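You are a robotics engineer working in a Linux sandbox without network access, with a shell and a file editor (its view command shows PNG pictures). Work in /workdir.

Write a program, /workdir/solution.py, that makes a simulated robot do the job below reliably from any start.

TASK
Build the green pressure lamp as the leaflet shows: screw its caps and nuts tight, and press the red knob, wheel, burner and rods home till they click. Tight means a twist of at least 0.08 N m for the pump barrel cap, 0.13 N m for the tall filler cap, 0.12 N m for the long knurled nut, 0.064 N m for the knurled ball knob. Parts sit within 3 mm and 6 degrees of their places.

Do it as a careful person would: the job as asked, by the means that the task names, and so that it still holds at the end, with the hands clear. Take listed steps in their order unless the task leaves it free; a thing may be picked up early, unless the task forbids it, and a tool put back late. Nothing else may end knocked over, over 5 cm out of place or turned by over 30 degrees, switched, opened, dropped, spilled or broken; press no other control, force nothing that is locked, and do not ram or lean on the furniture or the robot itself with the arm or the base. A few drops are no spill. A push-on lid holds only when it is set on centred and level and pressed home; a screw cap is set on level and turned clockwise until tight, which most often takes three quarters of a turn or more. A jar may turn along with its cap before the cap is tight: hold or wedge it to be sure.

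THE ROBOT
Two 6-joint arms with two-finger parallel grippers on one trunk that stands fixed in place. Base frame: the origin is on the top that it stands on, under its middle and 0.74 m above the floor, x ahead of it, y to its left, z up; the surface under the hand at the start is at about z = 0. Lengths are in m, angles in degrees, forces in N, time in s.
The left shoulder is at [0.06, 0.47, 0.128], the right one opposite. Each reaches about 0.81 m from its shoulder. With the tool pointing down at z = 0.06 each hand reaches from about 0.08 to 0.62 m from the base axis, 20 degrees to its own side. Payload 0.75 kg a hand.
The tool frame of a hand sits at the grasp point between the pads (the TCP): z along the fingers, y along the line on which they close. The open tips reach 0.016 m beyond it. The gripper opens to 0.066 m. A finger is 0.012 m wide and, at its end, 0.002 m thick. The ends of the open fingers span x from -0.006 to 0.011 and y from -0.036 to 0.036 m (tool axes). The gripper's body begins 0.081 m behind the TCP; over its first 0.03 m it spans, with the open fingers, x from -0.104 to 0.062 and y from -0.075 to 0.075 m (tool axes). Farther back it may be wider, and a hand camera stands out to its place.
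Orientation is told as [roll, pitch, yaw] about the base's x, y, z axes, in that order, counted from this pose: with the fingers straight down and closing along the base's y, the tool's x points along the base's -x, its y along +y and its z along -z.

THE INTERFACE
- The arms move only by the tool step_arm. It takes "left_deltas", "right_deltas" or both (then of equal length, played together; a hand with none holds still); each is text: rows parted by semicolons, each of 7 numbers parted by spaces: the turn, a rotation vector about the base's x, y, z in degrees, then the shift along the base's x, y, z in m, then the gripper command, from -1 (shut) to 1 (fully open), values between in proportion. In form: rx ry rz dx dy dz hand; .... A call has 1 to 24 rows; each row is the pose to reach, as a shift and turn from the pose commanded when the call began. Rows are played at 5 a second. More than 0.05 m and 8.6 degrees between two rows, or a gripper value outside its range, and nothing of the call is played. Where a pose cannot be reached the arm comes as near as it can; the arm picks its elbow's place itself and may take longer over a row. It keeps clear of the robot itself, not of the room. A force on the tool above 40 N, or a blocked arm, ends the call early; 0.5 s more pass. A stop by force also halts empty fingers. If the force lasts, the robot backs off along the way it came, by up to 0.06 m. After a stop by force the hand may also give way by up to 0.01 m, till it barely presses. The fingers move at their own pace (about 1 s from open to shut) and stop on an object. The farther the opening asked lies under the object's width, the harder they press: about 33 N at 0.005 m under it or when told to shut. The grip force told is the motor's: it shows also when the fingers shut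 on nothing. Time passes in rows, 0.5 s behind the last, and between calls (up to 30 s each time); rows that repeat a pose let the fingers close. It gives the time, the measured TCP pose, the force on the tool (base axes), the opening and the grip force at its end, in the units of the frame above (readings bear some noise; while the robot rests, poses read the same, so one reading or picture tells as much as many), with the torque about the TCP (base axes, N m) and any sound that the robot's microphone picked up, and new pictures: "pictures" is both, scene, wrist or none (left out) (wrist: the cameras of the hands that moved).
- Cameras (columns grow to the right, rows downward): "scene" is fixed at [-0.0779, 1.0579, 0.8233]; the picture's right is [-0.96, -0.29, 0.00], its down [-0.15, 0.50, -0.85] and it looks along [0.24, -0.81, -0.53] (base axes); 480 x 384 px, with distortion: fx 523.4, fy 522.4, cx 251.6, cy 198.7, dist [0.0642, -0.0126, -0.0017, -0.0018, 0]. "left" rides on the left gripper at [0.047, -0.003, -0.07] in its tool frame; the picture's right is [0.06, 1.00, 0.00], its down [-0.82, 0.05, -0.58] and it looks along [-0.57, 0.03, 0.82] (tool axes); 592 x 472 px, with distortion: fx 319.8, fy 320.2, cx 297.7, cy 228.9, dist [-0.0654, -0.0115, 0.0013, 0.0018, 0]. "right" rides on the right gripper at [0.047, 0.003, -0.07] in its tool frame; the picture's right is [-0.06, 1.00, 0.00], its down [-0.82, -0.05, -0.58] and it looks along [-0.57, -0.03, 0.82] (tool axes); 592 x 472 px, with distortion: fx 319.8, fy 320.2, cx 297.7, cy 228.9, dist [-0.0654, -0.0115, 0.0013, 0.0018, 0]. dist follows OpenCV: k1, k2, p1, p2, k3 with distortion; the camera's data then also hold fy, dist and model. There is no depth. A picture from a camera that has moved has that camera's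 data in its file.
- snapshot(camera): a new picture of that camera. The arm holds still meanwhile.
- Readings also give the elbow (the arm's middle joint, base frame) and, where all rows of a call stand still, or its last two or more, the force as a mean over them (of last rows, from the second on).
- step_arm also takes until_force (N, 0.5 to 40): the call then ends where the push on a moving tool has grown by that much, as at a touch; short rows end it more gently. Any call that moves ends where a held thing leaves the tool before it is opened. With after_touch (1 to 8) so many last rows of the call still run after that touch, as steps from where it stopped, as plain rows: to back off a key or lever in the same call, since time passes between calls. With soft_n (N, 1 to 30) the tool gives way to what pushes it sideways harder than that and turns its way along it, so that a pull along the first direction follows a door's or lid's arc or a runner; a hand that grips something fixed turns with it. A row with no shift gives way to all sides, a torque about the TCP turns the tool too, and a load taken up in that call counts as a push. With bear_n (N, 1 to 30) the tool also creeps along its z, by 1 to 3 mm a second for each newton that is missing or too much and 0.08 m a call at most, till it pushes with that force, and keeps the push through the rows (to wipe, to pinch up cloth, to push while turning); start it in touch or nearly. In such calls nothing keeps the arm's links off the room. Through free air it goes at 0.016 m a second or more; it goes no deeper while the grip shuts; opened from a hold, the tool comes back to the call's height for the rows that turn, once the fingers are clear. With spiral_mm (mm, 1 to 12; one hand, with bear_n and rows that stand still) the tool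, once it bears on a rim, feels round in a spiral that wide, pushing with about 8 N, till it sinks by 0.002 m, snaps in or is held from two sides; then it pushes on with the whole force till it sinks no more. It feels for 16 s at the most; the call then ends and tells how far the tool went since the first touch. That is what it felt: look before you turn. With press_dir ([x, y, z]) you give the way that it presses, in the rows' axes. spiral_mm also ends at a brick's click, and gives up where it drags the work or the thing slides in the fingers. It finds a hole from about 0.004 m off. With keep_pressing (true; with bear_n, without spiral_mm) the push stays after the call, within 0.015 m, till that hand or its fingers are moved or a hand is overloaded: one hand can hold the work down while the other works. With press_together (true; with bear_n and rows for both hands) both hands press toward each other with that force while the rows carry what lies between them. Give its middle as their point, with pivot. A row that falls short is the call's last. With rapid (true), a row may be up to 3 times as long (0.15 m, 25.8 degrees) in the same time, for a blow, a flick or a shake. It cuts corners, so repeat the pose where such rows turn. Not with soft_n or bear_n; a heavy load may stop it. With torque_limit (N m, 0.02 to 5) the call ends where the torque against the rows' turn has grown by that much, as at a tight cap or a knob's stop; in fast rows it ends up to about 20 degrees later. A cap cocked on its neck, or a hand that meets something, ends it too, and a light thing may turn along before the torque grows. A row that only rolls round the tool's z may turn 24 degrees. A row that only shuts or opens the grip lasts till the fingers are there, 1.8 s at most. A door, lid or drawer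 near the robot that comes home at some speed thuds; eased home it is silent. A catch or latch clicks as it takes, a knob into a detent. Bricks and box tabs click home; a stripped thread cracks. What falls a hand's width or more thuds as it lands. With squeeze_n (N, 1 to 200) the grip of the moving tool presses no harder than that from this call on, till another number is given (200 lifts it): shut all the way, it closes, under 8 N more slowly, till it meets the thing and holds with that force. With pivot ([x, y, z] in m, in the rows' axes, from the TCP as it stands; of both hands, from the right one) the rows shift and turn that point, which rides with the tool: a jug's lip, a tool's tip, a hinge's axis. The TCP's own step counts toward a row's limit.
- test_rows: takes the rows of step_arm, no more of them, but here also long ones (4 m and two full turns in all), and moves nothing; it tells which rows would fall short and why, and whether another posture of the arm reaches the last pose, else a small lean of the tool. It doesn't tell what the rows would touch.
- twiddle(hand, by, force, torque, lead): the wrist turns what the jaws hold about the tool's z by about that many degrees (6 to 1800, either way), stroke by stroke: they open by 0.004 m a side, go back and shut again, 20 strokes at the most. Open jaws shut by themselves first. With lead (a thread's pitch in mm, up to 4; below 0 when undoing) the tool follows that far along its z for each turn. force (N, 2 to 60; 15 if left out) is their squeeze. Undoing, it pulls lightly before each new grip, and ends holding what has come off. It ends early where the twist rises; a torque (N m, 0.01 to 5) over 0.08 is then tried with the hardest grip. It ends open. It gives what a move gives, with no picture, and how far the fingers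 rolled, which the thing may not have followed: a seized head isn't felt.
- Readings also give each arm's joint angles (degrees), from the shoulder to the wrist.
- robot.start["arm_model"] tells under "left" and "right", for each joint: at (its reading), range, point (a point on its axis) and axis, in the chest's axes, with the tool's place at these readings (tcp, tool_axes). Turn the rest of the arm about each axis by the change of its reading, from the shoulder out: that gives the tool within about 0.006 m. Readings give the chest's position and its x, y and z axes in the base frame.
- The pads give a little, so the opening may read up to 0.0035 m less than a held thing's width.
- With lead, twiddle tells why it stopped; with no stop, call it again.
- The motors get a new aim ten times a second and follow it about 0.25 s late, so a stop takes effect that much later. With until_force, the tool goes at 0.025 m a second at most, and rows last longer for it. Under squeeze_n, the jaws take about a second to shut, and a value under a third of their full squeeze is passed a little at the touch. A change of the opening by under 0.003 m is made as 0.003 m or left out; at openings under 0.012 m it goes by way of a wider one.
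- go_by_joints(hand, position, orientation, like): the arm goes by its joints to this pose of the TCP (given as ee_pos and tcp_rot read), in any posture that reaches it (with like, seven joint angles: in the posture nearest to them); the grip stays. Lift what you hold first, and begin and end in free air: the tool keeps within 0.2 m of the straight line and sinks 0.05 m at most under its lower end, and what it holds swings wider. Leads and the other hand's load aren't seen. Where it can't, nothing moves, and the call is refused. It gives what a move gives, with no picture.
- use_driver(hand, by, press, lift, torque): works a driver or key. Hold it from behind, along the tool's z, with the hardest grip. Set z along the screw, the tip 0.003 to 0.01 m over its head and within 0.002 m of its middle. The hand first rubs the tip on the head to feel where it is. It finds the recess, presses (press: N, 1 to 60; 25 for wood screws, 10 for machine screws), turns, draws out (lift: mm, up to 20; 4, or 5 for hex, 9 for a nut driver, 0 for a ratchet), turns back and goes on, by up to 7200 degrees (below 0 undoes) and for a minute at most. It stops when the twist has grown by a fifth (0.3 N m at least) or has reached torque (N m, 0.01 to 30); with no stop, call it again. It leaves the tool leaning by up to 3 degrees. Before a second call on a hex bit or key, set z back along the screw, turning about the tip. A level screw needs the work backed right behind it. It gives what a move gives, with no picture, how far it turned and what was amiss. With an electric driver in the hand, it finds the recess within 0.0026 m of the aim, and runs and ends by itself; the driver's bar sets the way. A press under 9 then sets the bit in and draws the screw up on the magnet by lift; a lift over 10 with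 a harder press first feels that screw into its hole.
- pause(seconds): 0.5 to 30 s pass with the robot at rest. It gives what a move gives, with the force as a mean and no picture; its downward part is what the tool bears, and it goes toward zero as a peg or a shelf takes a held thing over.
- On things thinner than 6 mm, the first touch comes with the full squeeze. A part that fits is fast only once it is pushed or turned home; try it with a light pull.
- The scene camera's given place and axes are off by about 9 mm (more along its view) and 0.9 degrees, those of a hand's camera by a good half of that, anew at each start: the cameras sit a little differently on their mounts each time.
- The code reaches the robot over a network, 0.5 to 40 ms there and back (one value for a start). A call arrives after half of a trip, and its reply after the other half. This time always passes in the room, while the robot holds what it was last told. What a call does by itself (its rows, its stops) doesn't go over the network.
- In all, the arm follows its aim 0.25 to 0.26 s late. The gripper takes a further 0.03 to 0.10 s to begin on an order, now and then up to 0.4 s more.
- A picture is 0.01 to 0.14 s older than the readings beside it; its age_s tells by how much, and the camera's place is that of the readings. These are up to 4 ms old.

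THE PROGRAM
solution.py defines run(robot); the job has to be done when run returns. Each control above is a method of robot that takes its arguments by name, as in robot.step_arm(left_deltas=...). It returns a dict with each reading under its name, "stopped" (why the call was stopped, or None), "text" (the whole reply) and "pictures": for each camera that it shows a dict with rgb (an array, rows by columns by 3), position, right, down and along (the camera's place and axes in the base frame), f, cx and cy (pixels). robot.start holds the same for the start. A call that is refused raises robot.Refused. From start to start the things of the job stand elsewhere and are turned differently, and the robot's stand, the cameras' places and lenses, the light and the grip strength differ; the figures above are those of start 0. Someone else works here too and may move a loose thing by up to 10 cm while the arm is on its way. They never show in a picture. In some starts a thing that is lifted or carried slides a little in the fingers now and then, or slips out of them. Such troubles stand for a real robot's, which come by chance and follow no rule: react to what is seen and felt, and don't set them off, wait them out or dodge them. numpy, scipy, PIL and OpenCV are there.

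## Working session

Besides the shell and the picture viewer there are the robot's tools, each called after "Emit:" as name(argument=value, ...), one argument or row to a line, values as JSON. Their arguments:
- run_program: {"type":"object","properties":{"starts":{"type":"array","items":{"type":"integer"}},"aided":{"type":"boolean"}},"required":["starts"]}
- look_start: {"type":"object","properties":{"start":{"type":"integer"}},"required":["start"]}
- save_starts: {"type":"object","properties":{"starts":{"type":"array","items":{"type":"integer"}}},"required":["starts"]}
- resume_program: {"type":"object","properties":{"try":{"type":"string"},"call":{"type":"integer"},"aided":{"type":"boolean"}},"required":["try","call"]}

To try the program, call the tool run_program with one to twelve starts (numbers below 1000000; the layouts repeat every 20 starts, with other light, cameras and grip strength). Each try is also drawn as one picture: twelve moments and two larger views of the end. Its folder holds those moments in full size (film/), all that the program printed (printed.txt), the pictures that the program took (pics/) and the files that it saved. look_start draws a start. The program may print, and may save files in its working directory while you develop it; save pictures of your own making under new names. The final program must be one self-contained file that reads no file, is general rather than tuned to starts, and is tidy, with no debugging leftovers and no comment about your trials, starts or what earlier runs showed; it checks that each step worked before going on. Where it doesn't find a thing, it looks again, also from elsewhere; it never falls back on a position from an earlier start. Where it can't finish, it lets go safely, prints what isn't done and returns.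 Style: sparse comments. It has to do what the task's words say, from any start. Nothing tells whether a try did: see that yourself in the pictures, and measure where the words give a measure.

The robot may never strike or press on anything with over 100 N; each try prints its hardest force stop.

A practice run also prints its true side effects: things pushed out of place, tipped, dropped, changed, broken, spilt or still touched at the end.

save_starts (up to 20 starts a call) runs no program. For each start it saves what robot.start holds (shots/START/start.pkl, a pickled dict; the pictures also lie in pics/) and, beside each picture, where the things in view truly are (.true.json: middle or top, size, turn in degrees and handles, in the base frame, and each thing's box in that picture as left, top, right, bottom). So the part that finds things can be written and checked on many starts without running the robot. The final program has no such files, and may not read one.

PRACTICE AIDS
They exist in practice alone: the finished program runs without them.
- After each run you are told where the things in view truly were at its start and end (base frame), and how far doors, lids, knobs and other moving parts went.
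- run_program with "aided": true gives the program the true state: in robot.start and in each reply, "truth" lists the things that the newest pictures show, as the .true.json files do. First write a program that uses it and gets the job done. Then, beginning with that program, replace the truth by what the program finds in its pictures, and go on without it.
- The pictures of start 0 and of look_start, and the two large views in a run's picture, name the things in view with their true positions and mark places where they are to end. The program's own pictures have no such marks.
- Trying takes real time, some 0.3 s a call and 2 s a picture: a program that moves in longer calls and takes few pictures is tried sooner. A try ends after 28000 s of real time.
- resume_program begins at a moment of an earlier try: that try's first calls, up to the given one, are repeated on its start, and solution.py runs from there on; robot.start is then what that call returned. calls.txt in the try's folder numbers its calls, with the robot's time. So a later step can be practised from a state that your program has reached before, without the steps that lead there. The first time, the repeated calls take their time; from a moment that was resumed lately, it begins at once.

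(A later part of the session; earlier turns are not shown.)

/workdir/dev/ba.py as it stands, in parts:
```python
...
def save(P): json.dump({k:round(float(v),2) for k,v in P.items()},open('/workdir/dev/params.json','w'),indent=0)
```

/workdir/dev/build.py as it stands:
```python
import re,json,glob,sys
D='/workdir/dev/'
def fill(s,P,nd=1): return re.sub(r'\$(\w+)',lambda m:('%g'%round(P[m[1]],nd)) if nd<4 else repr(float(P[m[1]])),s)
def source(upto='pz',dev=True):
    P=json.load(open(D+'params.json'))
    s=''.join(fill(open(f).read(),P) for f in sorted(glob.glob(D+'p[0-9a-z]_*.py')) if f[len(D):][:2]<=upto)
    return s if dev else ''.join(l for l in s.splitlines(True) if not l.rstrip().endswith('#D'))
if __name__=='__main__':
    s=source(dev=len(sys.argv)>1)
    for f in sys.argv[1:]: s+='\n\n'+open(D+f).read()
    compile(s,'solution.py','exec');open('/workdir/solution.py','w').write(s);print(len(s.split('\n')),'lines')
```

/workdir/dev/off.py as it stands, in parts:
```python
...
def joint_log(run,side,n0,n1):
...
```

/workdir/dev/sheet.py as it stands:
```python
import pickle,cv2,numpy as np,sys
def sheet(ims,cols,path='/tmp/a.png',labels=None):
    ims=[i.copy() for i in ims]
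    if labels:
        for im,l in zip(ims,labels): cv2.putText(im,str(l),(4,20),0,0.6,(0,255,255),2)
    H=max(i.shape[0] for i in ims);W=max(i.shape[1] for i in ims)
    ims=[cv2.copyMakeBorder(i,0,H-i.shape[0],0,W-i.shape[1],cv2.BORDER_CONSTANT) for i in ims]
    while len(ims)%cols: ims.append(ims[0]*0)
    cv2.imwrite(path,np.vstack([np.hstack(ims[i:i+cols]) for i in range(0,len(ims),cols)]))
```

View /tmp/a.png

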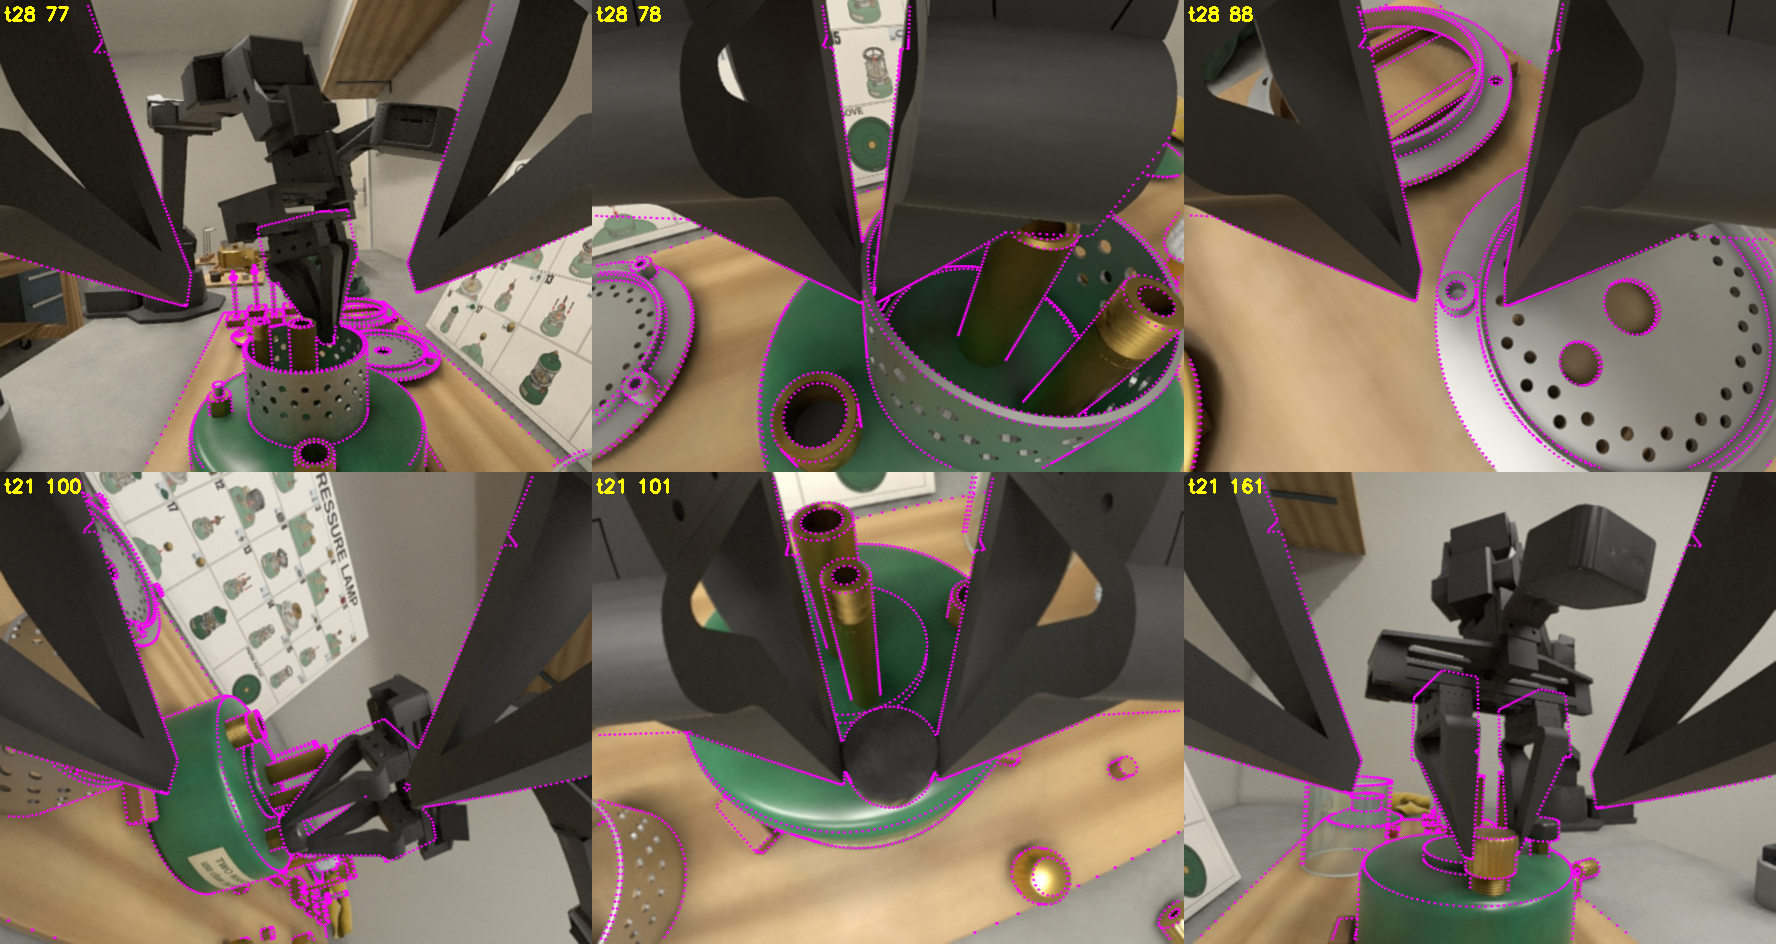

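```bash
cd /workdir/dev; OMP_NUM_THREADS=1 python - <<'E'
from off import *
import matplotlib; matplotlib.use('Agg'); import matplotlib.pyplot as plt
fig,ax=plt.subplots(3,5,figsize=(17,9))
for i,(run,side,n1) in enumerate((('010_start21','right',215),('010_start20','right',228),('010_start28','left',94))):
    D=joint_log(run,side,28,n1);np.save(f'/tmp/jl{i}.npy',D)
    dq=np.diff(D[:,17:23],axis=0);L=D[1:,1:7];ok=(D[1:,15]<7)&(D[:-1,15]<7)
    for j in range(5):
        x=np.sign(dq[:,j])*np.sqrt(np.abs(dq[:,j]).clip(0,9))
        ax[i,j].scatter(x[ok],L[ok,j],s=9,c=D[1:,0][ok]);ax[i,j].grid();ax[i,j].set_title(f'{run} j{j}')
plt.tight_layout();plt.savefig('/tmp/a.png',dpi=85)
E
```

```text
Traceback (most recent call last):
  File "<stdin>", line 2, in <module>
ModuleNotFoundError: No module named 'matplotlib'
```

View /tmp/a.png

```text
The path /tmp/a.png does not exist. Please provide a valid path.
```

```bash
cd /workdir/dev; ls -la; wc -l p*.py; cat build.py
```

```text
total 80188
drwxr-xr-x 3 agent agent     4096 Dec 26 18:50 .
drwxr-xr-x 7 agent agent     4096 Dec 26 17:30 ..
drwxr-xr-x 2 agent agent     4096 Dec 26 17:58 __pycache__
-rw-r--r-- 1 agent agent     1796 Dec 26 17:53 armfit.py
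-rw-r--r-- 1 agent agent     1096 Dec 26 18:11 armfit2.py
-rw-r--r-- 1 agent agent     3503 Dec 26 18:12 ba.py
-rw-r--r-- 1 agent agent    17500 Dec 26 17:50 ba11.pkl
-rw-r--r-- 1 agent agent    43896 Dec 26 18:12 ba2.pkl
-rw-r--r-- 1 agent agent     1660 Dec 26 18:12 ba2.py
-rw-r--r-- 1 agent agent      778 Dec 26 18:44 ba3.py
-rw-r--r-- 1 agent agent      660 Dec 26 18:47 build.py
-rw-r--r-- 1 agent agent 40823759 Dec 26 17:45 cams11.pkl
-rw-r--r-- 1 agent agent     1311 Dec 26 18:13 col.py
-rw-r--r-- 1 agent agent     1550 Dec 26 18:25 col2.py
-rw-r--r-- 1 agent agent      908 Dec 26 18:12 crops.py
-rw-r--r-- 1 agent agent     5676 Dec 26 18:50 dbg.py
-rw-r--r-- 1 agent agent     3129 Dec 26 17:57 exp1.py
-rw-r--r-- 1 agent agent     2031 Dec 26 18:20 exp2.py
-rw-r--r-- 1 agent agent      629 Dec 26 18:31 exp3.py
-rw-r--r-- 1 agent agent      298 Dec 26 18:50 exp4.py
-rw-r--r-- 1 agent agent     2709 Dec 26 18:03 fing0.py
-rw-r--r-- 1 agent agent     1109 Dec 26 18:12 fing1.py
-rw-r--r-- 1 agent agent     5038 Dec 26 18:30 found.pkl
-rw-r--r-- 1 agent agent     1556 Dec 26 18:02 fric.py
-rw-r--r-- 1 agent agent     1109 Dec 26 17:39 kin.py
-rw-r--r-- 1 agent agent     2463 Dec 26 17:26 lib0.py
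-rw-r--r-- 1 agent agent     2998 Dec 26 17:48 measure.py
-rw-r--r-- 1 agent agent     5697 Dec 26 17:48 models0.py
-rw-r--r-- 1 agent agent     4983 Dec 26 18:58 off.py
-rw-r--r-- 1 agent agent     2390 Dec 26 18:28 p0_head.py
-rw-r--r-- 1 agent agent     6294 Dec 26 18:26 p1_shapes.py
-rw-r--r-- 1 agent agent     6764 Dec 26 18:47 p2_models.py
-rw-r--r-- 1 agent agent     8806 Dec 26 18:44 p3_view.py
-rw-r--r-- 1 agent agent    10706 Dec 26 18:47 p4_arm.py
-rw-r--r-- 1 agent agent     7442 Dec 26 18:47 p5_world.py
-rw-r--r-- 1 agent agent     8751 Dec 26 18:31 p6_find.py
-rw-r--r-- 1 agent agent    10361 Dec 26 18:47 p7_plan.py
-rw-r--r-- 1 agent agent     2134 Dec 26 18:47 p8_survey.py
-rw-r--r-- 1 agent agent     9084 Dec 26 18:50 p9_grasp.py
-rw-r--r-- 1 agent agent     8045 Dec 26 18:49 pa_hands.py
-rw-r--r-- 1 agent agent     2487 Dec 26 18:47 params.json
-rw-r--r-- 1 agent agent     2648 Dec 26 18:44 params_ba.json
-rw-r--r-- 1 agent agent    94071 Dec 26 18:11 reg.pkl
-rw-r--r-- 1 agent agent     1475 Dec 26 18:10 reg.py
-rw-r--r-- 1 agent agent     4851 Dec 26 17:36 sfm.py
-rw-r--r-- 1 agent agent 40840107 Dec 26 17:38 sfm11.pkl
-rw-r--r-- 1 agent agent      518 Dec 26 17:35 sheet.py
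-rw-r--r-- 1 agent agent     1262 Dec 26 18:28 t_find.py
-rw-r--r-- 1 agent agent     1001 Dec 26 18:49 t_grasp.py
-rw-r--r-- 1 agent agent      894 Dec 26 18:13 t_lock.py
-rw-r--r-- 1 agent agent     1741 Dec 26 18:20 t_plan.py
-rw-r--r-- 1 agent agent     1169 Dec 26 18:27 t_reg.py
-rw-r--r-- 1 agent agent      816 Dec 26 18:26 t_reg2.py
-rw-r--r-- 1 agent agent      249 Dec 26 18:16 v1.py
-rw-r--r-- 1 agent agent      315 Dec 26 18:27 v2.py
-rw-r--r-- 1 agent agent      832 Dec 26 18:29 v3.py
  101 p0_head.py
  117 p1_shapes.py
   94 p2_models.py
  183 p3_view.py
  217 p4_arm.py
  156 p5_world.py
  161 p6_find.py
  191 p7_plan.py
   49 p8_survey.py
  157 p9_grasp.py
  175 pa_hands.py
 1601 total
import re,json,glob,sys
D='/workdir/dev/'
def fill(s,P,nd=1): return re.sub(r'\$(\w+)',lambda m:('%g'%round(P[m[1]],nd)) if nd<4 else repr(float(P[m[1]])),s)
def source(upto='pz',dev=True):
    P=json.load(open(D+'params.json'))
    s=''.join(fill(open(f).read(),P) for f in sorted(glob.glob(D+'p[0-9a-z]_*.py')) if f[len(D):][:2]<=upto)
    return s if dev else ''.join(l for l in s.splitlines(True) if not l.rstrip().endswith('#D'))
if __name__=='__main__':
    s=source(dev=len(sys.argv)>1)
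    for f in sys.argv[1:]: s+='\n\n'+open(D+f).read()
    compile(s,'solution.py','exec');open('/workdir/solution.py','w').write(s);print(len(s.split('\n')),'lines')
```

```bash
cd /workdir/dev; cat p0_head.py p1_shapes.py p2_models.py; cat params.json
```

```text
"""Builds the green pressure lamp with two arms, guided by their hand cameras."""
import copy
import itertools

import cv2
import numpy as np
from scipy.linalg import block_diag
from scipy.sparse.csgraph import dijkstra
from scipy.spatial import ConvexHull, cKDTree
from scipy.spatial.transform import Rotation

cv2.setNumThreads(1)
MM = 1e-3
DEG = np.pi / 180
X, Y, Z = np.eye(3)
norm = np.linalg.norm


class Trouble(Exception):
    """A step went wrong; it may be tried again."""


# ---------------------------------------------------------------- poses (4 x 4, metres and radians)

def rot(v):
    return cv2.Rodrigues(np.asarray(v, float))[0]


def rotvec(R):
    return Rotation.from_matrix(R).as_rotvec()


def frame(t=(0, 0, 0), R=None):
    T = np.eye(4)
    T[:3, 3] = t
    if R is not None:
        T[:3, :3] = R
    return T


def spot(x, y, z, yaw=0.0):
    """A level pose, from millimetres and degrees."""
    return frame(np.array([x, y, z]) * MM, rot(Z * yaw * DEG))


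def inv(T):
    return frame(-T[:3, :3].T @ T[:3, 3], T[:3, :3].T)


def apply(T, P):
    return np.asarray(P) @ T[:3, :3].T + T[:3, 3]


def nudge(T, d):
    """T shifted by d[:3] and turned about its own origin by d[3:], in the outer axes."""
    return frame(T[:3, 3] + d[:3], rot(d[3:]) @ T[:3, :3])


def gap(A, B):
    """The nudge that takes B to A."""
    return np.r_[A[:3, 3] - B[:3, 3], rotvec(A[:3, :3] @ B[:3, :3].T)]


def shifted(T, v):
    return frame(T[:3, 3] + v, T[:3, :3])


def unit(v):
    return v / np.maximum(norm(v, axis=-1, keepdims=True), 1e-12)


def heading(angle):
    return np.array([np.cos(angle), np.sin(angle), 0.0])


def swing(a, b):
    """The shortest rotation from direction a to direction b."""
    c = np.cross(a, b)
    return rot(unit(c) * np.arctan2(norm(c), a @ b))


def wrap(a, period=2 * np.pi):
    return (a + period / 2) % period - period / 2


def lever(p):
    """Turns a nudge about the point p into the same nudge about the origin."""
    L = np.eye(6)
    L[:3, 3:] = np.cross(np.eye(3), p)
    return L


def carry(T):
    """Turns a nudge in the frame T, about its origin, into one in the outer frame."""
    return lever(T[:3, 3]) @ np.kron(np.eye(2), T[:3, :3])


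def spread(shift, turn):
    """A covariance, from deviations in millimetres and degrees."""
    return np.diag(np.r_[np.ones(3) * shift * MM, np.ones(3) * turn * DEG] ** 2)


# ---------------------------------------------------------------- shapes (given in millimetres)

GREY, WOOD, BLOCK, GREEN, BRASS, DARK, RED, STEEL, WHITE, GLASS, HOLE, FINGER, MATT, ANY = range(14)


class Lathe:
    """A surface of revolution. A third number in a (radius, height) pair sets the stuff from there on."""

    def __init__(self, stuff, profile, at=(0, 0, 0), axis=Z, holes=()):
        self.stuff = np.array([(stuff := p[2] if len(p) > 2 else stuff) for p in profile])
        self.r, self.z = np.array([p[:2] for p in profile], float).T * MM
        self.T = frame(np.array(at) * MM, swing(Z, unit(np.array(axis, float))))
        self.holes = np.array(holes, float).reshape(-1, 3) * MM
        self.dr, self.dz = np.diff(self.r), np.diff(self.z)
        bend = np.abs(wrap(np.diff(np.arctan2(self.dz, self.dr))))
        sharp = np.r_[True, (bend > 40 * DEG) | (np.diff(self.stuff[:-1]) != 0), True]
        self.rims = np.flatnonzero(sharp & (self.r > 0.5 * MM))
        self.folds = np.flatnonzero(~sharp)
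        self.middle = apply(self.T, Z * (self.z.min() + self.z.max()) / 2)
        self.size = np.hypot(self.r.max(), np.ptp(self.z) / 2)

    def points(self, tags):
        k, a = tags.T
        r, z = (np.interp(k, np.arange(len(v)), v) for v in (self.r, self.z))
        return apply(self.T, np.c_[r * np.cos(a), r * np.sin(a), z])

    def cloud(self, pitch):
        rings = [k + j / n for k, length in enumerate(np.hypot(self.dr, self.dz))
                 for n in [int(length / pitch + 0.999)] for j in range(n)] + [len(self.dr)]
        counts = 1 + (6.3 * np.interp(rings, np.arange(len(self.r)), self.r) / pitch + 0.5).astype(int)
        return self.points(np.array([(k, 2 * np.pi * j / n) for k, n in zip(rings, counts) for j in range(n)]))

    def edges(self, eye, pitch):
        """Tags and tangents of points on the rims and on the outline as seen from eye."""
        eye = apply(inv(self.T), eye)
        far, toward = np.hypot(eye[0], eye[1]) + 1e-9, np.arctan2(eye[1], eye[0])
        flat = np.abs(self.dz) < 1e-9
        graze = (self.r[:-1] * self.dz + (eye[2] - self.z[:-1]) * self.dr) / (far * np.where(flat, 1e-12, self.dz))
        graze = np.arccos(np.clip(graze, -1, 1))
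        tags, ways = [np.zeros((0, 2))], [np.zeros((0, 3))]
        for k in (*self.rims, *self.folds):
            a = np.linspace(-np.pi, np.pi, max(10, int(6.3 * self.r[k] / pitch)), endpoint=False)
            if k in self.folds:
                facing = [(np.abs(a) < graze[j]) == (self.dz[j] > -1e-9) for j in (k - 1, k)]
                a = a[facing[0] != facing[1]]
            a = a + toward
            tags.append(np.c_[np.full(len(a), k), a])
            ways.append(np.c_[-np.sin(a), np.cos(a), 0 * a])
        for k in np.flatnonzero((graze > 0) & (graze < np.pi)):
            n = int(np.hypot(self.dr[k], self.dz[k]) / pitch + 0.6)
            for a in (toward - graze[k], toward + graze[k]):
                tags.append(np.c_[k + (np.arange(n) + 0.5) / max(n, 1), np.full(n, a)])
                ways.append(np.tile(unit(self.dr[k] * heading(a) + self.dz[k] * Z), (n, 1)))
        return np.vstack(tags), np.vstack(ways) @ self.T[:3, :3].T

    def hit(self, eye, rays):
        o, d = apply(inv(self.T), eye), rays @ self.T[:3, :3]
        flat = np.abs(self.dz) < 1e-9
        slope = self.dr / np.where(flat, 1, self.dz)
        r0, dz = self.r[:-1] + slope * (o[2] - self.z[:-1]), d[:, 2:]
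        across, ahead = 1 - dz ** 2, d[:, :2] @ o[:2, None]
        a, b = across - (slope * dz) ** 2, ahead - r0 * slope * dz
        with np.errstate(all='ignore'):
            root = np.sqrt(b * b - a * (o[:2] @ o[:2] - r0 ** 2))
            t = np.where(flat, (self.z[:-1] - o[2]) / dz, np.stack([(-b - root) / a, (-b + root) / a]))
            r = np.sqrt(o[:2] @ o[:2] + 2 * t * ahead + t * t * across)
            s = np.where(flat, (r - self.r[:-1]) / self.dr, (o[2] + t * dz - self.z[:-1]) / self.dz)
            t = np.where((s >= 0) & (s <= 1) & (t > 0), t, np.inf)
            for x, y, radius in self.holes:
                t[np.hypot(o[0] + t * d[:, :1] - x, o[1] + t * d[:, 1:2] - y) < radius] = np.inf
        t = t.min(0)
        return t.min(1), self.stuff[t.argmin(1)]


class Hull:
    """A convex solid."""

    def __init__(self, stuff, corners):
        self.stuff, self.corners = np.array([stuff]), np.array(corners, float) * MM
        hull = ConvexHull(self.corners)
        planes, self.planes = hull.equations, np.unique(hull.equations.round(6), axis=0)
        self.lines = np.array([np.delete(hull.simplices[i], k) for i, k in np.ndindex(hull.neighbors.shape)
                               if i < hull.neighbors[i, k]
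                               and planes[i, :3] @ planes[hull.neighbors[i, k], :3] < 0.95])
        self.middle = (self.corners.min(0) + self.corners.max(0)) / 2
        self.size = norm(self.corners - self.middle, axis=1).max()

    def points(self, tags):
        a, b = (self.corners[tags[:, k].astype(int)] for k in (0, 1))
        return a + (b - a) * tags[:, 2:]

    def cloud(self, pitch):
        return np.vstack([self.corners, self.points(self.edges(None, pitch)[0])])

    def edges(self, eye, pitch):
        way = self.corners[self.lines[:, 1]] - self.corners[self.lines[:, 0]]
        n = np.clip(norm(way, axis=1) / pitch, 1, 70).astype(int)
        along = np.concatenate([(np.arange(k) + 0.5) / k for k in n])
        return np.c_[np.repeat(self.lines, n, 0), along], np.repeat(unit(way), n, 0)

    def hit(self, eye, rays):
        rate = rays @ self.planes[:, :3].T + 1e-12
        t = -(self.planes[:, :3] @ eye + self.planes[:, 3]) / rate
        enter, leave = np.where(rate < 0, t, 0).max(1), np.where(rate > 0, t, np.inf).min(1)
        return np.where((enter < leave) & (enter > 0), enter, np.inf), np.repeat(self.stuff, len(rays))


def box(stuff, x, y, z0, z1, length, width, yaw=0.0):
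    corners = itertools.product((-length / 2, length / 2), (-width / 2, width / 2), (z0, z1))
    return Hull(stuff, np.array(list(corners)) @ rot(Z * yaw * DEG).T + [x, y, 0])


def holder(x, y, radius, side=32.0, top=26.0):
    """A wooden block with a socket in it."""
    return [box(BLOCK, x, y, 12, top, side, side), Lathe(ANY, [(radius, top + 0.05), (0, top + 0.05)], (x, y, 0))]



# ---------------------------------------------------------------- the kit
# The board's frame: z = 0 on the table, the tank's seat at x = y = 0. A part's frame sits at its foot.

BOARD_TOP = 12.0
BOSSES = [(sx * $bo_d, sy * $bo_d) for sx, sy in ((1, -1), (-1, -1), (1, 1), (-1, 1))]
ROD_RACK = [(4, 385), (-29, 340), (-62, 385), (-95, 340)]
BURNER_RACK, STRAINER_RACK, PEG = (-5, -170), (-10, -375), (-85, -130)


def tube(outer, inner, top, x, y):
    return Lathe(BRASS, [(outer, 56), (outer, top), (inner, top, HOLE), (0, top)], (x, y, 0))


def can(stuff, radius, height, hole=0.0):
    return [Lathe(stuff, [(0, 0), (radius, 0), (radius, height), *[(hole, height, HOLE)] * (hole > 0), (0, height)])]


def bore(stuff, radius, height, x, y):
    return Lathe(stuff, [(radius, height), (radius, 0)], (x, y, 0))


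SHAPES = {
    'board': [box(WOOD, $bx, 0, 11.5, BOARD_TOP, $bl, $bw),
              *holder(*BURNER_RACK, $bb_r), *holder(-10, -255, $gb_r), *holder(-10, -315, $pb_r),
              *holder(*STRAINER_RACK, $sb_r), *[shape for at in ROD_RACK for shape in holder(*at, $rb_r)],
              Lathe(BLOCK, [($peg_r, 12), ($peg_r, $peg_z), (0, $peg_z)], (*PEG, 0)),
              *[box(BLOCK, *$cl_d * heading(a * DEG)[:2], 12, $cl_z, $cl_w, $cl_l, a) for a in (0, $cl_a, -$cl_a)],
              *[box(BLOCK, 110, 330 + side * $rail_y, 12, 22, $rail_l, $rail_w) for side in (-1, 1)]],
    'tank': [Lathe(GREEN, [($tR, 0), ($tR, $tz1), ($tR2, $tz2), ($tR3, $tz3), ($sR, $tz4), ($sR, $sz), (0, $sz)]),
             tube($ct_R, $ct_r, $ct_z, 0, 0), tube($st_R, $st_r, $st_z, -27, 0),
             tube($fn_R, $fn_r, $fn_z, 0, 58), tube($pn_R, $pn_r, $pn_z, 0, -58),
             Lathe(BRASS, [($v_R, 56), ($v_R, $v_z), ($v_r, $v_z, STEEL), ($v_r, $v_z2), (0, $v_z2)], (-58, 0, 0))],
    'plunger': [Lathe(ANY, [(0, 0), ($pg_R, 0), ($pg_R, $pg_c), ($pg_r, $pg_c, STEEL), ($pg_r, $pg_z0, BRASS),
                            ($pg_F, $pg_z0), ($pg_F, $pg_z1), ($pg_r, $pg_z1, STEEL), ($pg_r, $pg_h), (0, $pg_h)])],
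    'pump cap': can(BRASS, $pc_R, $pc_h, $pc_r),
    'knob': can(RED, $rk_R, $rk_h),
    'strainer': [Lathe(BRASS, [(0, 0), ($sn_b, 0), ($sn_b, $sn_z), ($sn_R, $sn_z), ($sn_R, $sn_h),
                               ($sn_r, $sn_h, ANY), (0, $sn_h)])],
    'wheel': can(DARK, $wh_R, $wh_h),
    'filler cap': can(BRASS, $fc_R, $fc_h),
    'collar': [Lathe(ANY, [($co_r, 0), ($co_R, 0), ($co_R, $co_h, STEEL), ($co_r, $co_h, ANY), ($co_r, 0)])],
    'plate': [Lathe(MATT, [($pl_c, 0), ($pl_R, 0), ($pl_R, $pl_t), ($pl_Ro, $pl_t), ($pl_Ro, $pl_h), ($pl_Ri, $pl_h),
                            ($pl_Ri, $pl_t), ($pl_c, $pl_t), ($pl_c, 0)], holes=[(-27, 0, $pl_s)]),
              bore(MATT, $pl_s, $pl_t, -27, 0),
              *[Lathe(MATT, [($bo_R, $pl_t), ($bo_R, $bo_h), ($bo_r, $bo_h, ANY), (0, $bo_h)], (*at, 0))
                for at in BOSSES]],
    'baffle': [Lathe(BRASS, [($bf_Ri, 0), ($bf_R, 0), ($bf_R, $bf_t), ($bf_Ro, $bf_z2), ($bf_Ro, $bf_h),
                             ($bf_Ri, $bf_h), ($bf_Ri, 0)], holes=[(-27, 0, $bf_s)]),
               bore(BRASS, $bf_s, $bf_z3, -27, 0)],
    'generator': [Lathe(BRASS, [(0, 0), ($ge_r, 0), ($ge_r, $ge_z0), ($ge_R, $ge_z0), ($ge_R, $ge_z1), ($ge_r, $ge_z1),
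                                ($ge_r, $ge_z2), ($ge_t, $ge_h), (0, $ge_h)])],
    'nut': [Lathe(BRASS, [(0, 0, HOLE), ($nu_b, 0, BRASS), ($nu_R, 0), ($nu_R, $nu_h), ($nu_r, $nu_h, HOLE), (0, $nu_h)])],
    'burner': [Lathe(BRASS, [(0, 0), ($bu_r0, 0), ($bu_r0, $bu_z0), ($bu_R, $bu_z0), ($bu_R, $bu_z1), ($bu_r, $bu_z1),
                             ($bu_r, $bu_zb + 2)]),
               Lathe(STEEL, [($bu_sr, $bu_zt - 2), ($bu_sr, $bu_h), (0, $bu_h)]),
               box(BRASS, $bu_x, 0, $bu_zb, $bu_zt, $bu_l, $bu_w),
               Lathe(BRASS, [(0, -$bu_ce), ($bu_cr, -$bu_ce), ($bu_cr, $bu_ce), (0, $bu_ce)], (0, 0, $bu_cz), Y),
               Lathe(BRASS, [(0, $bu_sz), ($bu_sR, $bu_sz), ($bu_sR, $bu_zb + 1)], (-27, 0, 0)),
               *[Lathe(WHITE, [(0, $bu_m0), (5, $bu_m1), ($bu_m2, $bu_m3), ($bu_mr, 56), ($bu_m4, 69), ($bu_m5, 75),
                               ($bu_cr, $bu_m6, BRASS), ($bu_cr, $bu_cz)], (0, side * $bu_cy, 0)) for side in (-1, 1)]],
    'rod': [Lathe(STEEL, [(0, 0), ($ro_r, 0), ($ro_r, $ro_z0), ($ro_R, $ro_z0), ($ro_R, $ro_z1), ($ro_r2, $ro_z1),
                          ($ro_r2, $ro_z2), ($ro_t, $ro_h), (0, $ro_h)])],
    'globe': [Lathe(GLASS, [($gl_r, 0), ($gl_R, 0), ($gl_R, $gl_h), ($gl_r, $gl_h), ($gl_r, 0)])],
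    'ring': [Lathe(MATT, [($rg_Ri, 0), ($rg_R, 0), ($rg_R, $rg_t), ($rg_Ro, $rg_t), ($rg_Ro, $rg_h), ($rg_Ri, $rg_h),
                           ($rg_Ri, 0)], holes=[(*at, $rg_r) for at in BOSSES]),
             *[bore(MATT, $rg_r, $rg_t, *at) for at in BOSSES]],
    'hood': [Lathe(GREEN, [(0, 0), ($hd_f, 0), ($hd_f, $hd_z0), ($hd_R, $hd_z0), ($hd_R, $hd_z1), ($hd_r1, $hd_z2), ($hd_r1, $hd_z3),
                           ($hd_r2, $hd_z3), ($hd_r2, $hd_z4), ($hd_r3, $hd_h), ($hd_r, $hd_h, HOLE), (0, $hd_h)])],
    'ball': [Lathe(BRASS, [(0, 0), ($ba_b, 0), ($ba_R0, 4), ($ba_R, 11), ($ba_R2, 17.5), ($ba_r, $ba_h), (0, $ba_h)])],
}
PARTS = ('plunger', 'pump cap', 'knob', 'strainer', 'wheel', 'filler cap', 'collar', 'plate', 'baffle', 'generator',
         'nut', 'burner', 'rod 1', 'rod 2', 'rod 3', 'rod 4', 'globe', 'ring', 'hood', 'ball')
LARGE = ('collar', 'plate', 'baffle', 'burner', 'globe', 'ring', 'hood')
HOMES = {'plate': spot(110, 175, 22), 'ring': spot(110, 330, 22), 'baffle': spot(-55, 262, 22),
         'generator': spot(-10, -255, 16), 'plunger': spot(-10, -315, 12), 'strainer': spot(*STRAINER_RACK, 14),
         'burner': spot(*BURNER_RACK, 15), **{f'rod {k + 1}': spot(*at, 12) for k, at in enumerate(ROD_RACK)}}
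ZONES = {'collar': ((-140, 110), (30, 220)), 'globe': ((60, -240), (180, -20)), 'hood': ((60, -400), (180, -280)),
         'burner': ((-70, -215), (40, -105)),
         **dict.fromkeys(('pump cap', 'knob', 'strainer', 'wheel', 'filler cap', 'nut', 'ball'), ((-235, -410), (120, 20)))}


def finger(side):
    """One finger in the tool's axes, as if shut: its blade, and the shoulder and carriage behind that."""
    blade = [($f_xf, $f_y0, $f_z), ($f_xb, $f_y0, $f_z), ($f_xf, $f_t, $f_z), ($f_xb, $f_t, $f_z),
             ($f_xf2, $f_yb, -40), ($f_xf2, $f_yo, -40), ($f_xb2, $f_yb, -40), ($f_xb2, $f_yo, -40)]
    shoulder = itertools.product((-24, $f_sx), (7, $f_sy), ($f_sz, -82))
    return [Hull(FINGER, np.array(blade) * [1, side, 1]), Hull(FINGER, np.array(list(shoulder)) * [1, side, 1])]


FINGERS = {side: finger(side) for side in (-1, 1)}
HAND = [box(FINGER, 0, 0, -112, -80, 50, 152), box(FINGER, -64, 0, -150, -80, 82, 50),
        box(FINGER, 44, 0, -98, -66, 38, 26), box(FINGER, 0, 0, -235, -112, 66, 66)]
{
"ba_R": 12.61,
"ba_h": 22.27,
"ba_r": 8.04,
"bb_r": 6.3,
"bf_R": 36.85,
"bf_Ri": 9.57,
"bf_Ro": 12.87,
"bf_h": 10.57,
"bf_s": 6.69,
"bf_t": 1.13,
"bf_z2": 2.77,
"bf_z3": 2.42,
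"bl": 318.68,
"bo_R": 6.11,
"bo_d": 42.03,
"bo_h": 12.75,
"bo_r": 2.94,
"bu_R": 7.88,
"bu_cr": 2.94,
"bu_cy": 26.05,
"bu_cz": 92.7,
"bu_h": 156.66,
"bu_l": 42.4,
"bu_m0": 44.65,
"bu_m1": 46.11,
"bu_mr": 10.55,
"bu_r": 5.85,
"bu_r0": 5.81,
"bu_sR": 8.23,
"bu_sr": 2.94,
"bu_sz": 78.53,
"bu_w": 15.05,
"bu_x": -13.98,
"bu_z0": 10.67,
"bu_z1": 13.78,
"bu_zb": 89.44,
"bu_zt": 96.27,
"bw": 819.02,
"bx": 29.61,
"cl_a": 120.0,
"cl_d": 85.96,
"cl_l": 33.15,
"cl_w": 14.31,
"cl_z": 23.37,
"co_R": 40.09,
"co_h": 45.76,
"co_r": 38.2,
"ct_R": 8.79,
"ct_r": 5.94,
"ct_z": 123.12,
"f_t": 0.65,
"f_xb": -1.6,
"f_xb2": -21.43,
"f_xf": 8.68,
"f_xf2": 20.17,
"f_y0": -0.05,
"f_yb": 5.54,
"f_yo": 24.15,
"fc_R": 14.49,
"fc_h": 21.15,
"fn_R": 11.17,
"fn_r": 8.11,
"fn_z": 79.73,
"gb_r": 3.4,
"ge_R": 5.25,
"ge_h": 81.92,
"ge_r": 2.85,
"ge_t": 1.22,
"ge_z0": 11.59,
"ge_z1": 12.86,
"ge_z2": 76.84,
"gl_R": 49.2,
"gl_h": 99,
"gl_r": 46.51,
"hd_R": 65.42,
"hd_h": 52.7,
"hd_r": 3.89,
"hd_r1": 26,
"hd_r2": 28.96,
"hd_r3": 8.44,
"hd_z0": 8.0,
"hd_z1": 8.6,
"hd_z2": 24.6,
"hd_z3": 47.6,
"hd_z4": 48.3,
"nu_R": 10.3,
"nu_b": 6.0,
"nu_h": 30.0,
"nu_r": 3.3,
"pb_r": 8.04,
"pc_R": 13.5,
"pc_h": 14.12,
"pc_r": 3.5,
"peg_r": 5.43,
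"peg_z": 22.28,
"pg_F": 7.24,
"pg_R": 7.5,
"pg_c": 7.0,
"pg_h": 64.61,
"pg_r": 2.96,
"pg_z0": 32.95,
"pg_z1": 36.15,
"pl_R": 66.97,
"pl_Ri": 50.7,
"pl_Ro": 52.96,
"pl_c": 9.74,
"pl_h": 8.45,
"pl_s": 6.65,
"pl_t": 2.45,
"pn_R": 9.93,
"pn_r": 7.4,
"pn_z": 75.98,
"rail_l": 127.11,
"rail_w": 4.24,
"rail_y": 25.99,
"rb_r": 3.7,
"rg_R": 66.94,
"rg_Ri": 50.79,
"rg_Ro": 52.88,
"rg_h": 9.79,
"rg_r": 3.3,
"rg_t": 2.71,
"rk_R": 9.79,
"rk_h": 14.53,
"ro_R": 5.26,
"ro_h": 93.79,
"ro_r": 2.96,
"ro_r2": 2.33,
"ro_t": 0.85,
"ro_z0": 81.8,
"ro_z1": 84.8,
"ro_z2": 90.86,
"sR": 33.99,
"sb_r": 8.05,
"sn_R": 10.45,
"sn_b": 7.28,
"sn_h": 20.1,
"sn_r": 7.38,
"sn_z": 13.01,
"st_R": 5.77,
"st_r": 3.09,
"st_z": 126.01,
"sz": 68.66,
"tR": 78.1,
"tR2": 77.22,
"tR3": 75.61,
"tz1": 52.0,
"tz2": 57.58,
"tz3": 60.59,
"tz4": 61.2,
"v_R": 7.46,
"v_r": 3.31,
"v_z": 76.02,
"v_z2": 83.98,
"wh_R": 14.14,
"wh_h": 12.79,
"f_z": 15.29,
"f_sx": 24.5,
"f_sy": 28.0,
"f_sz": -41.0,
"bu_ce": 25.78,
"ba_b": 7.39,
"bu_m2": 8.59,
"bu_m3": 50.01,
"bu_m4": 10.94,
"bu_m5": 8.9,
"bu_m6": 78.57,
"ba_R0": 10.79,
"ba_R2": 12.02,
"hd_f": 44
}
```

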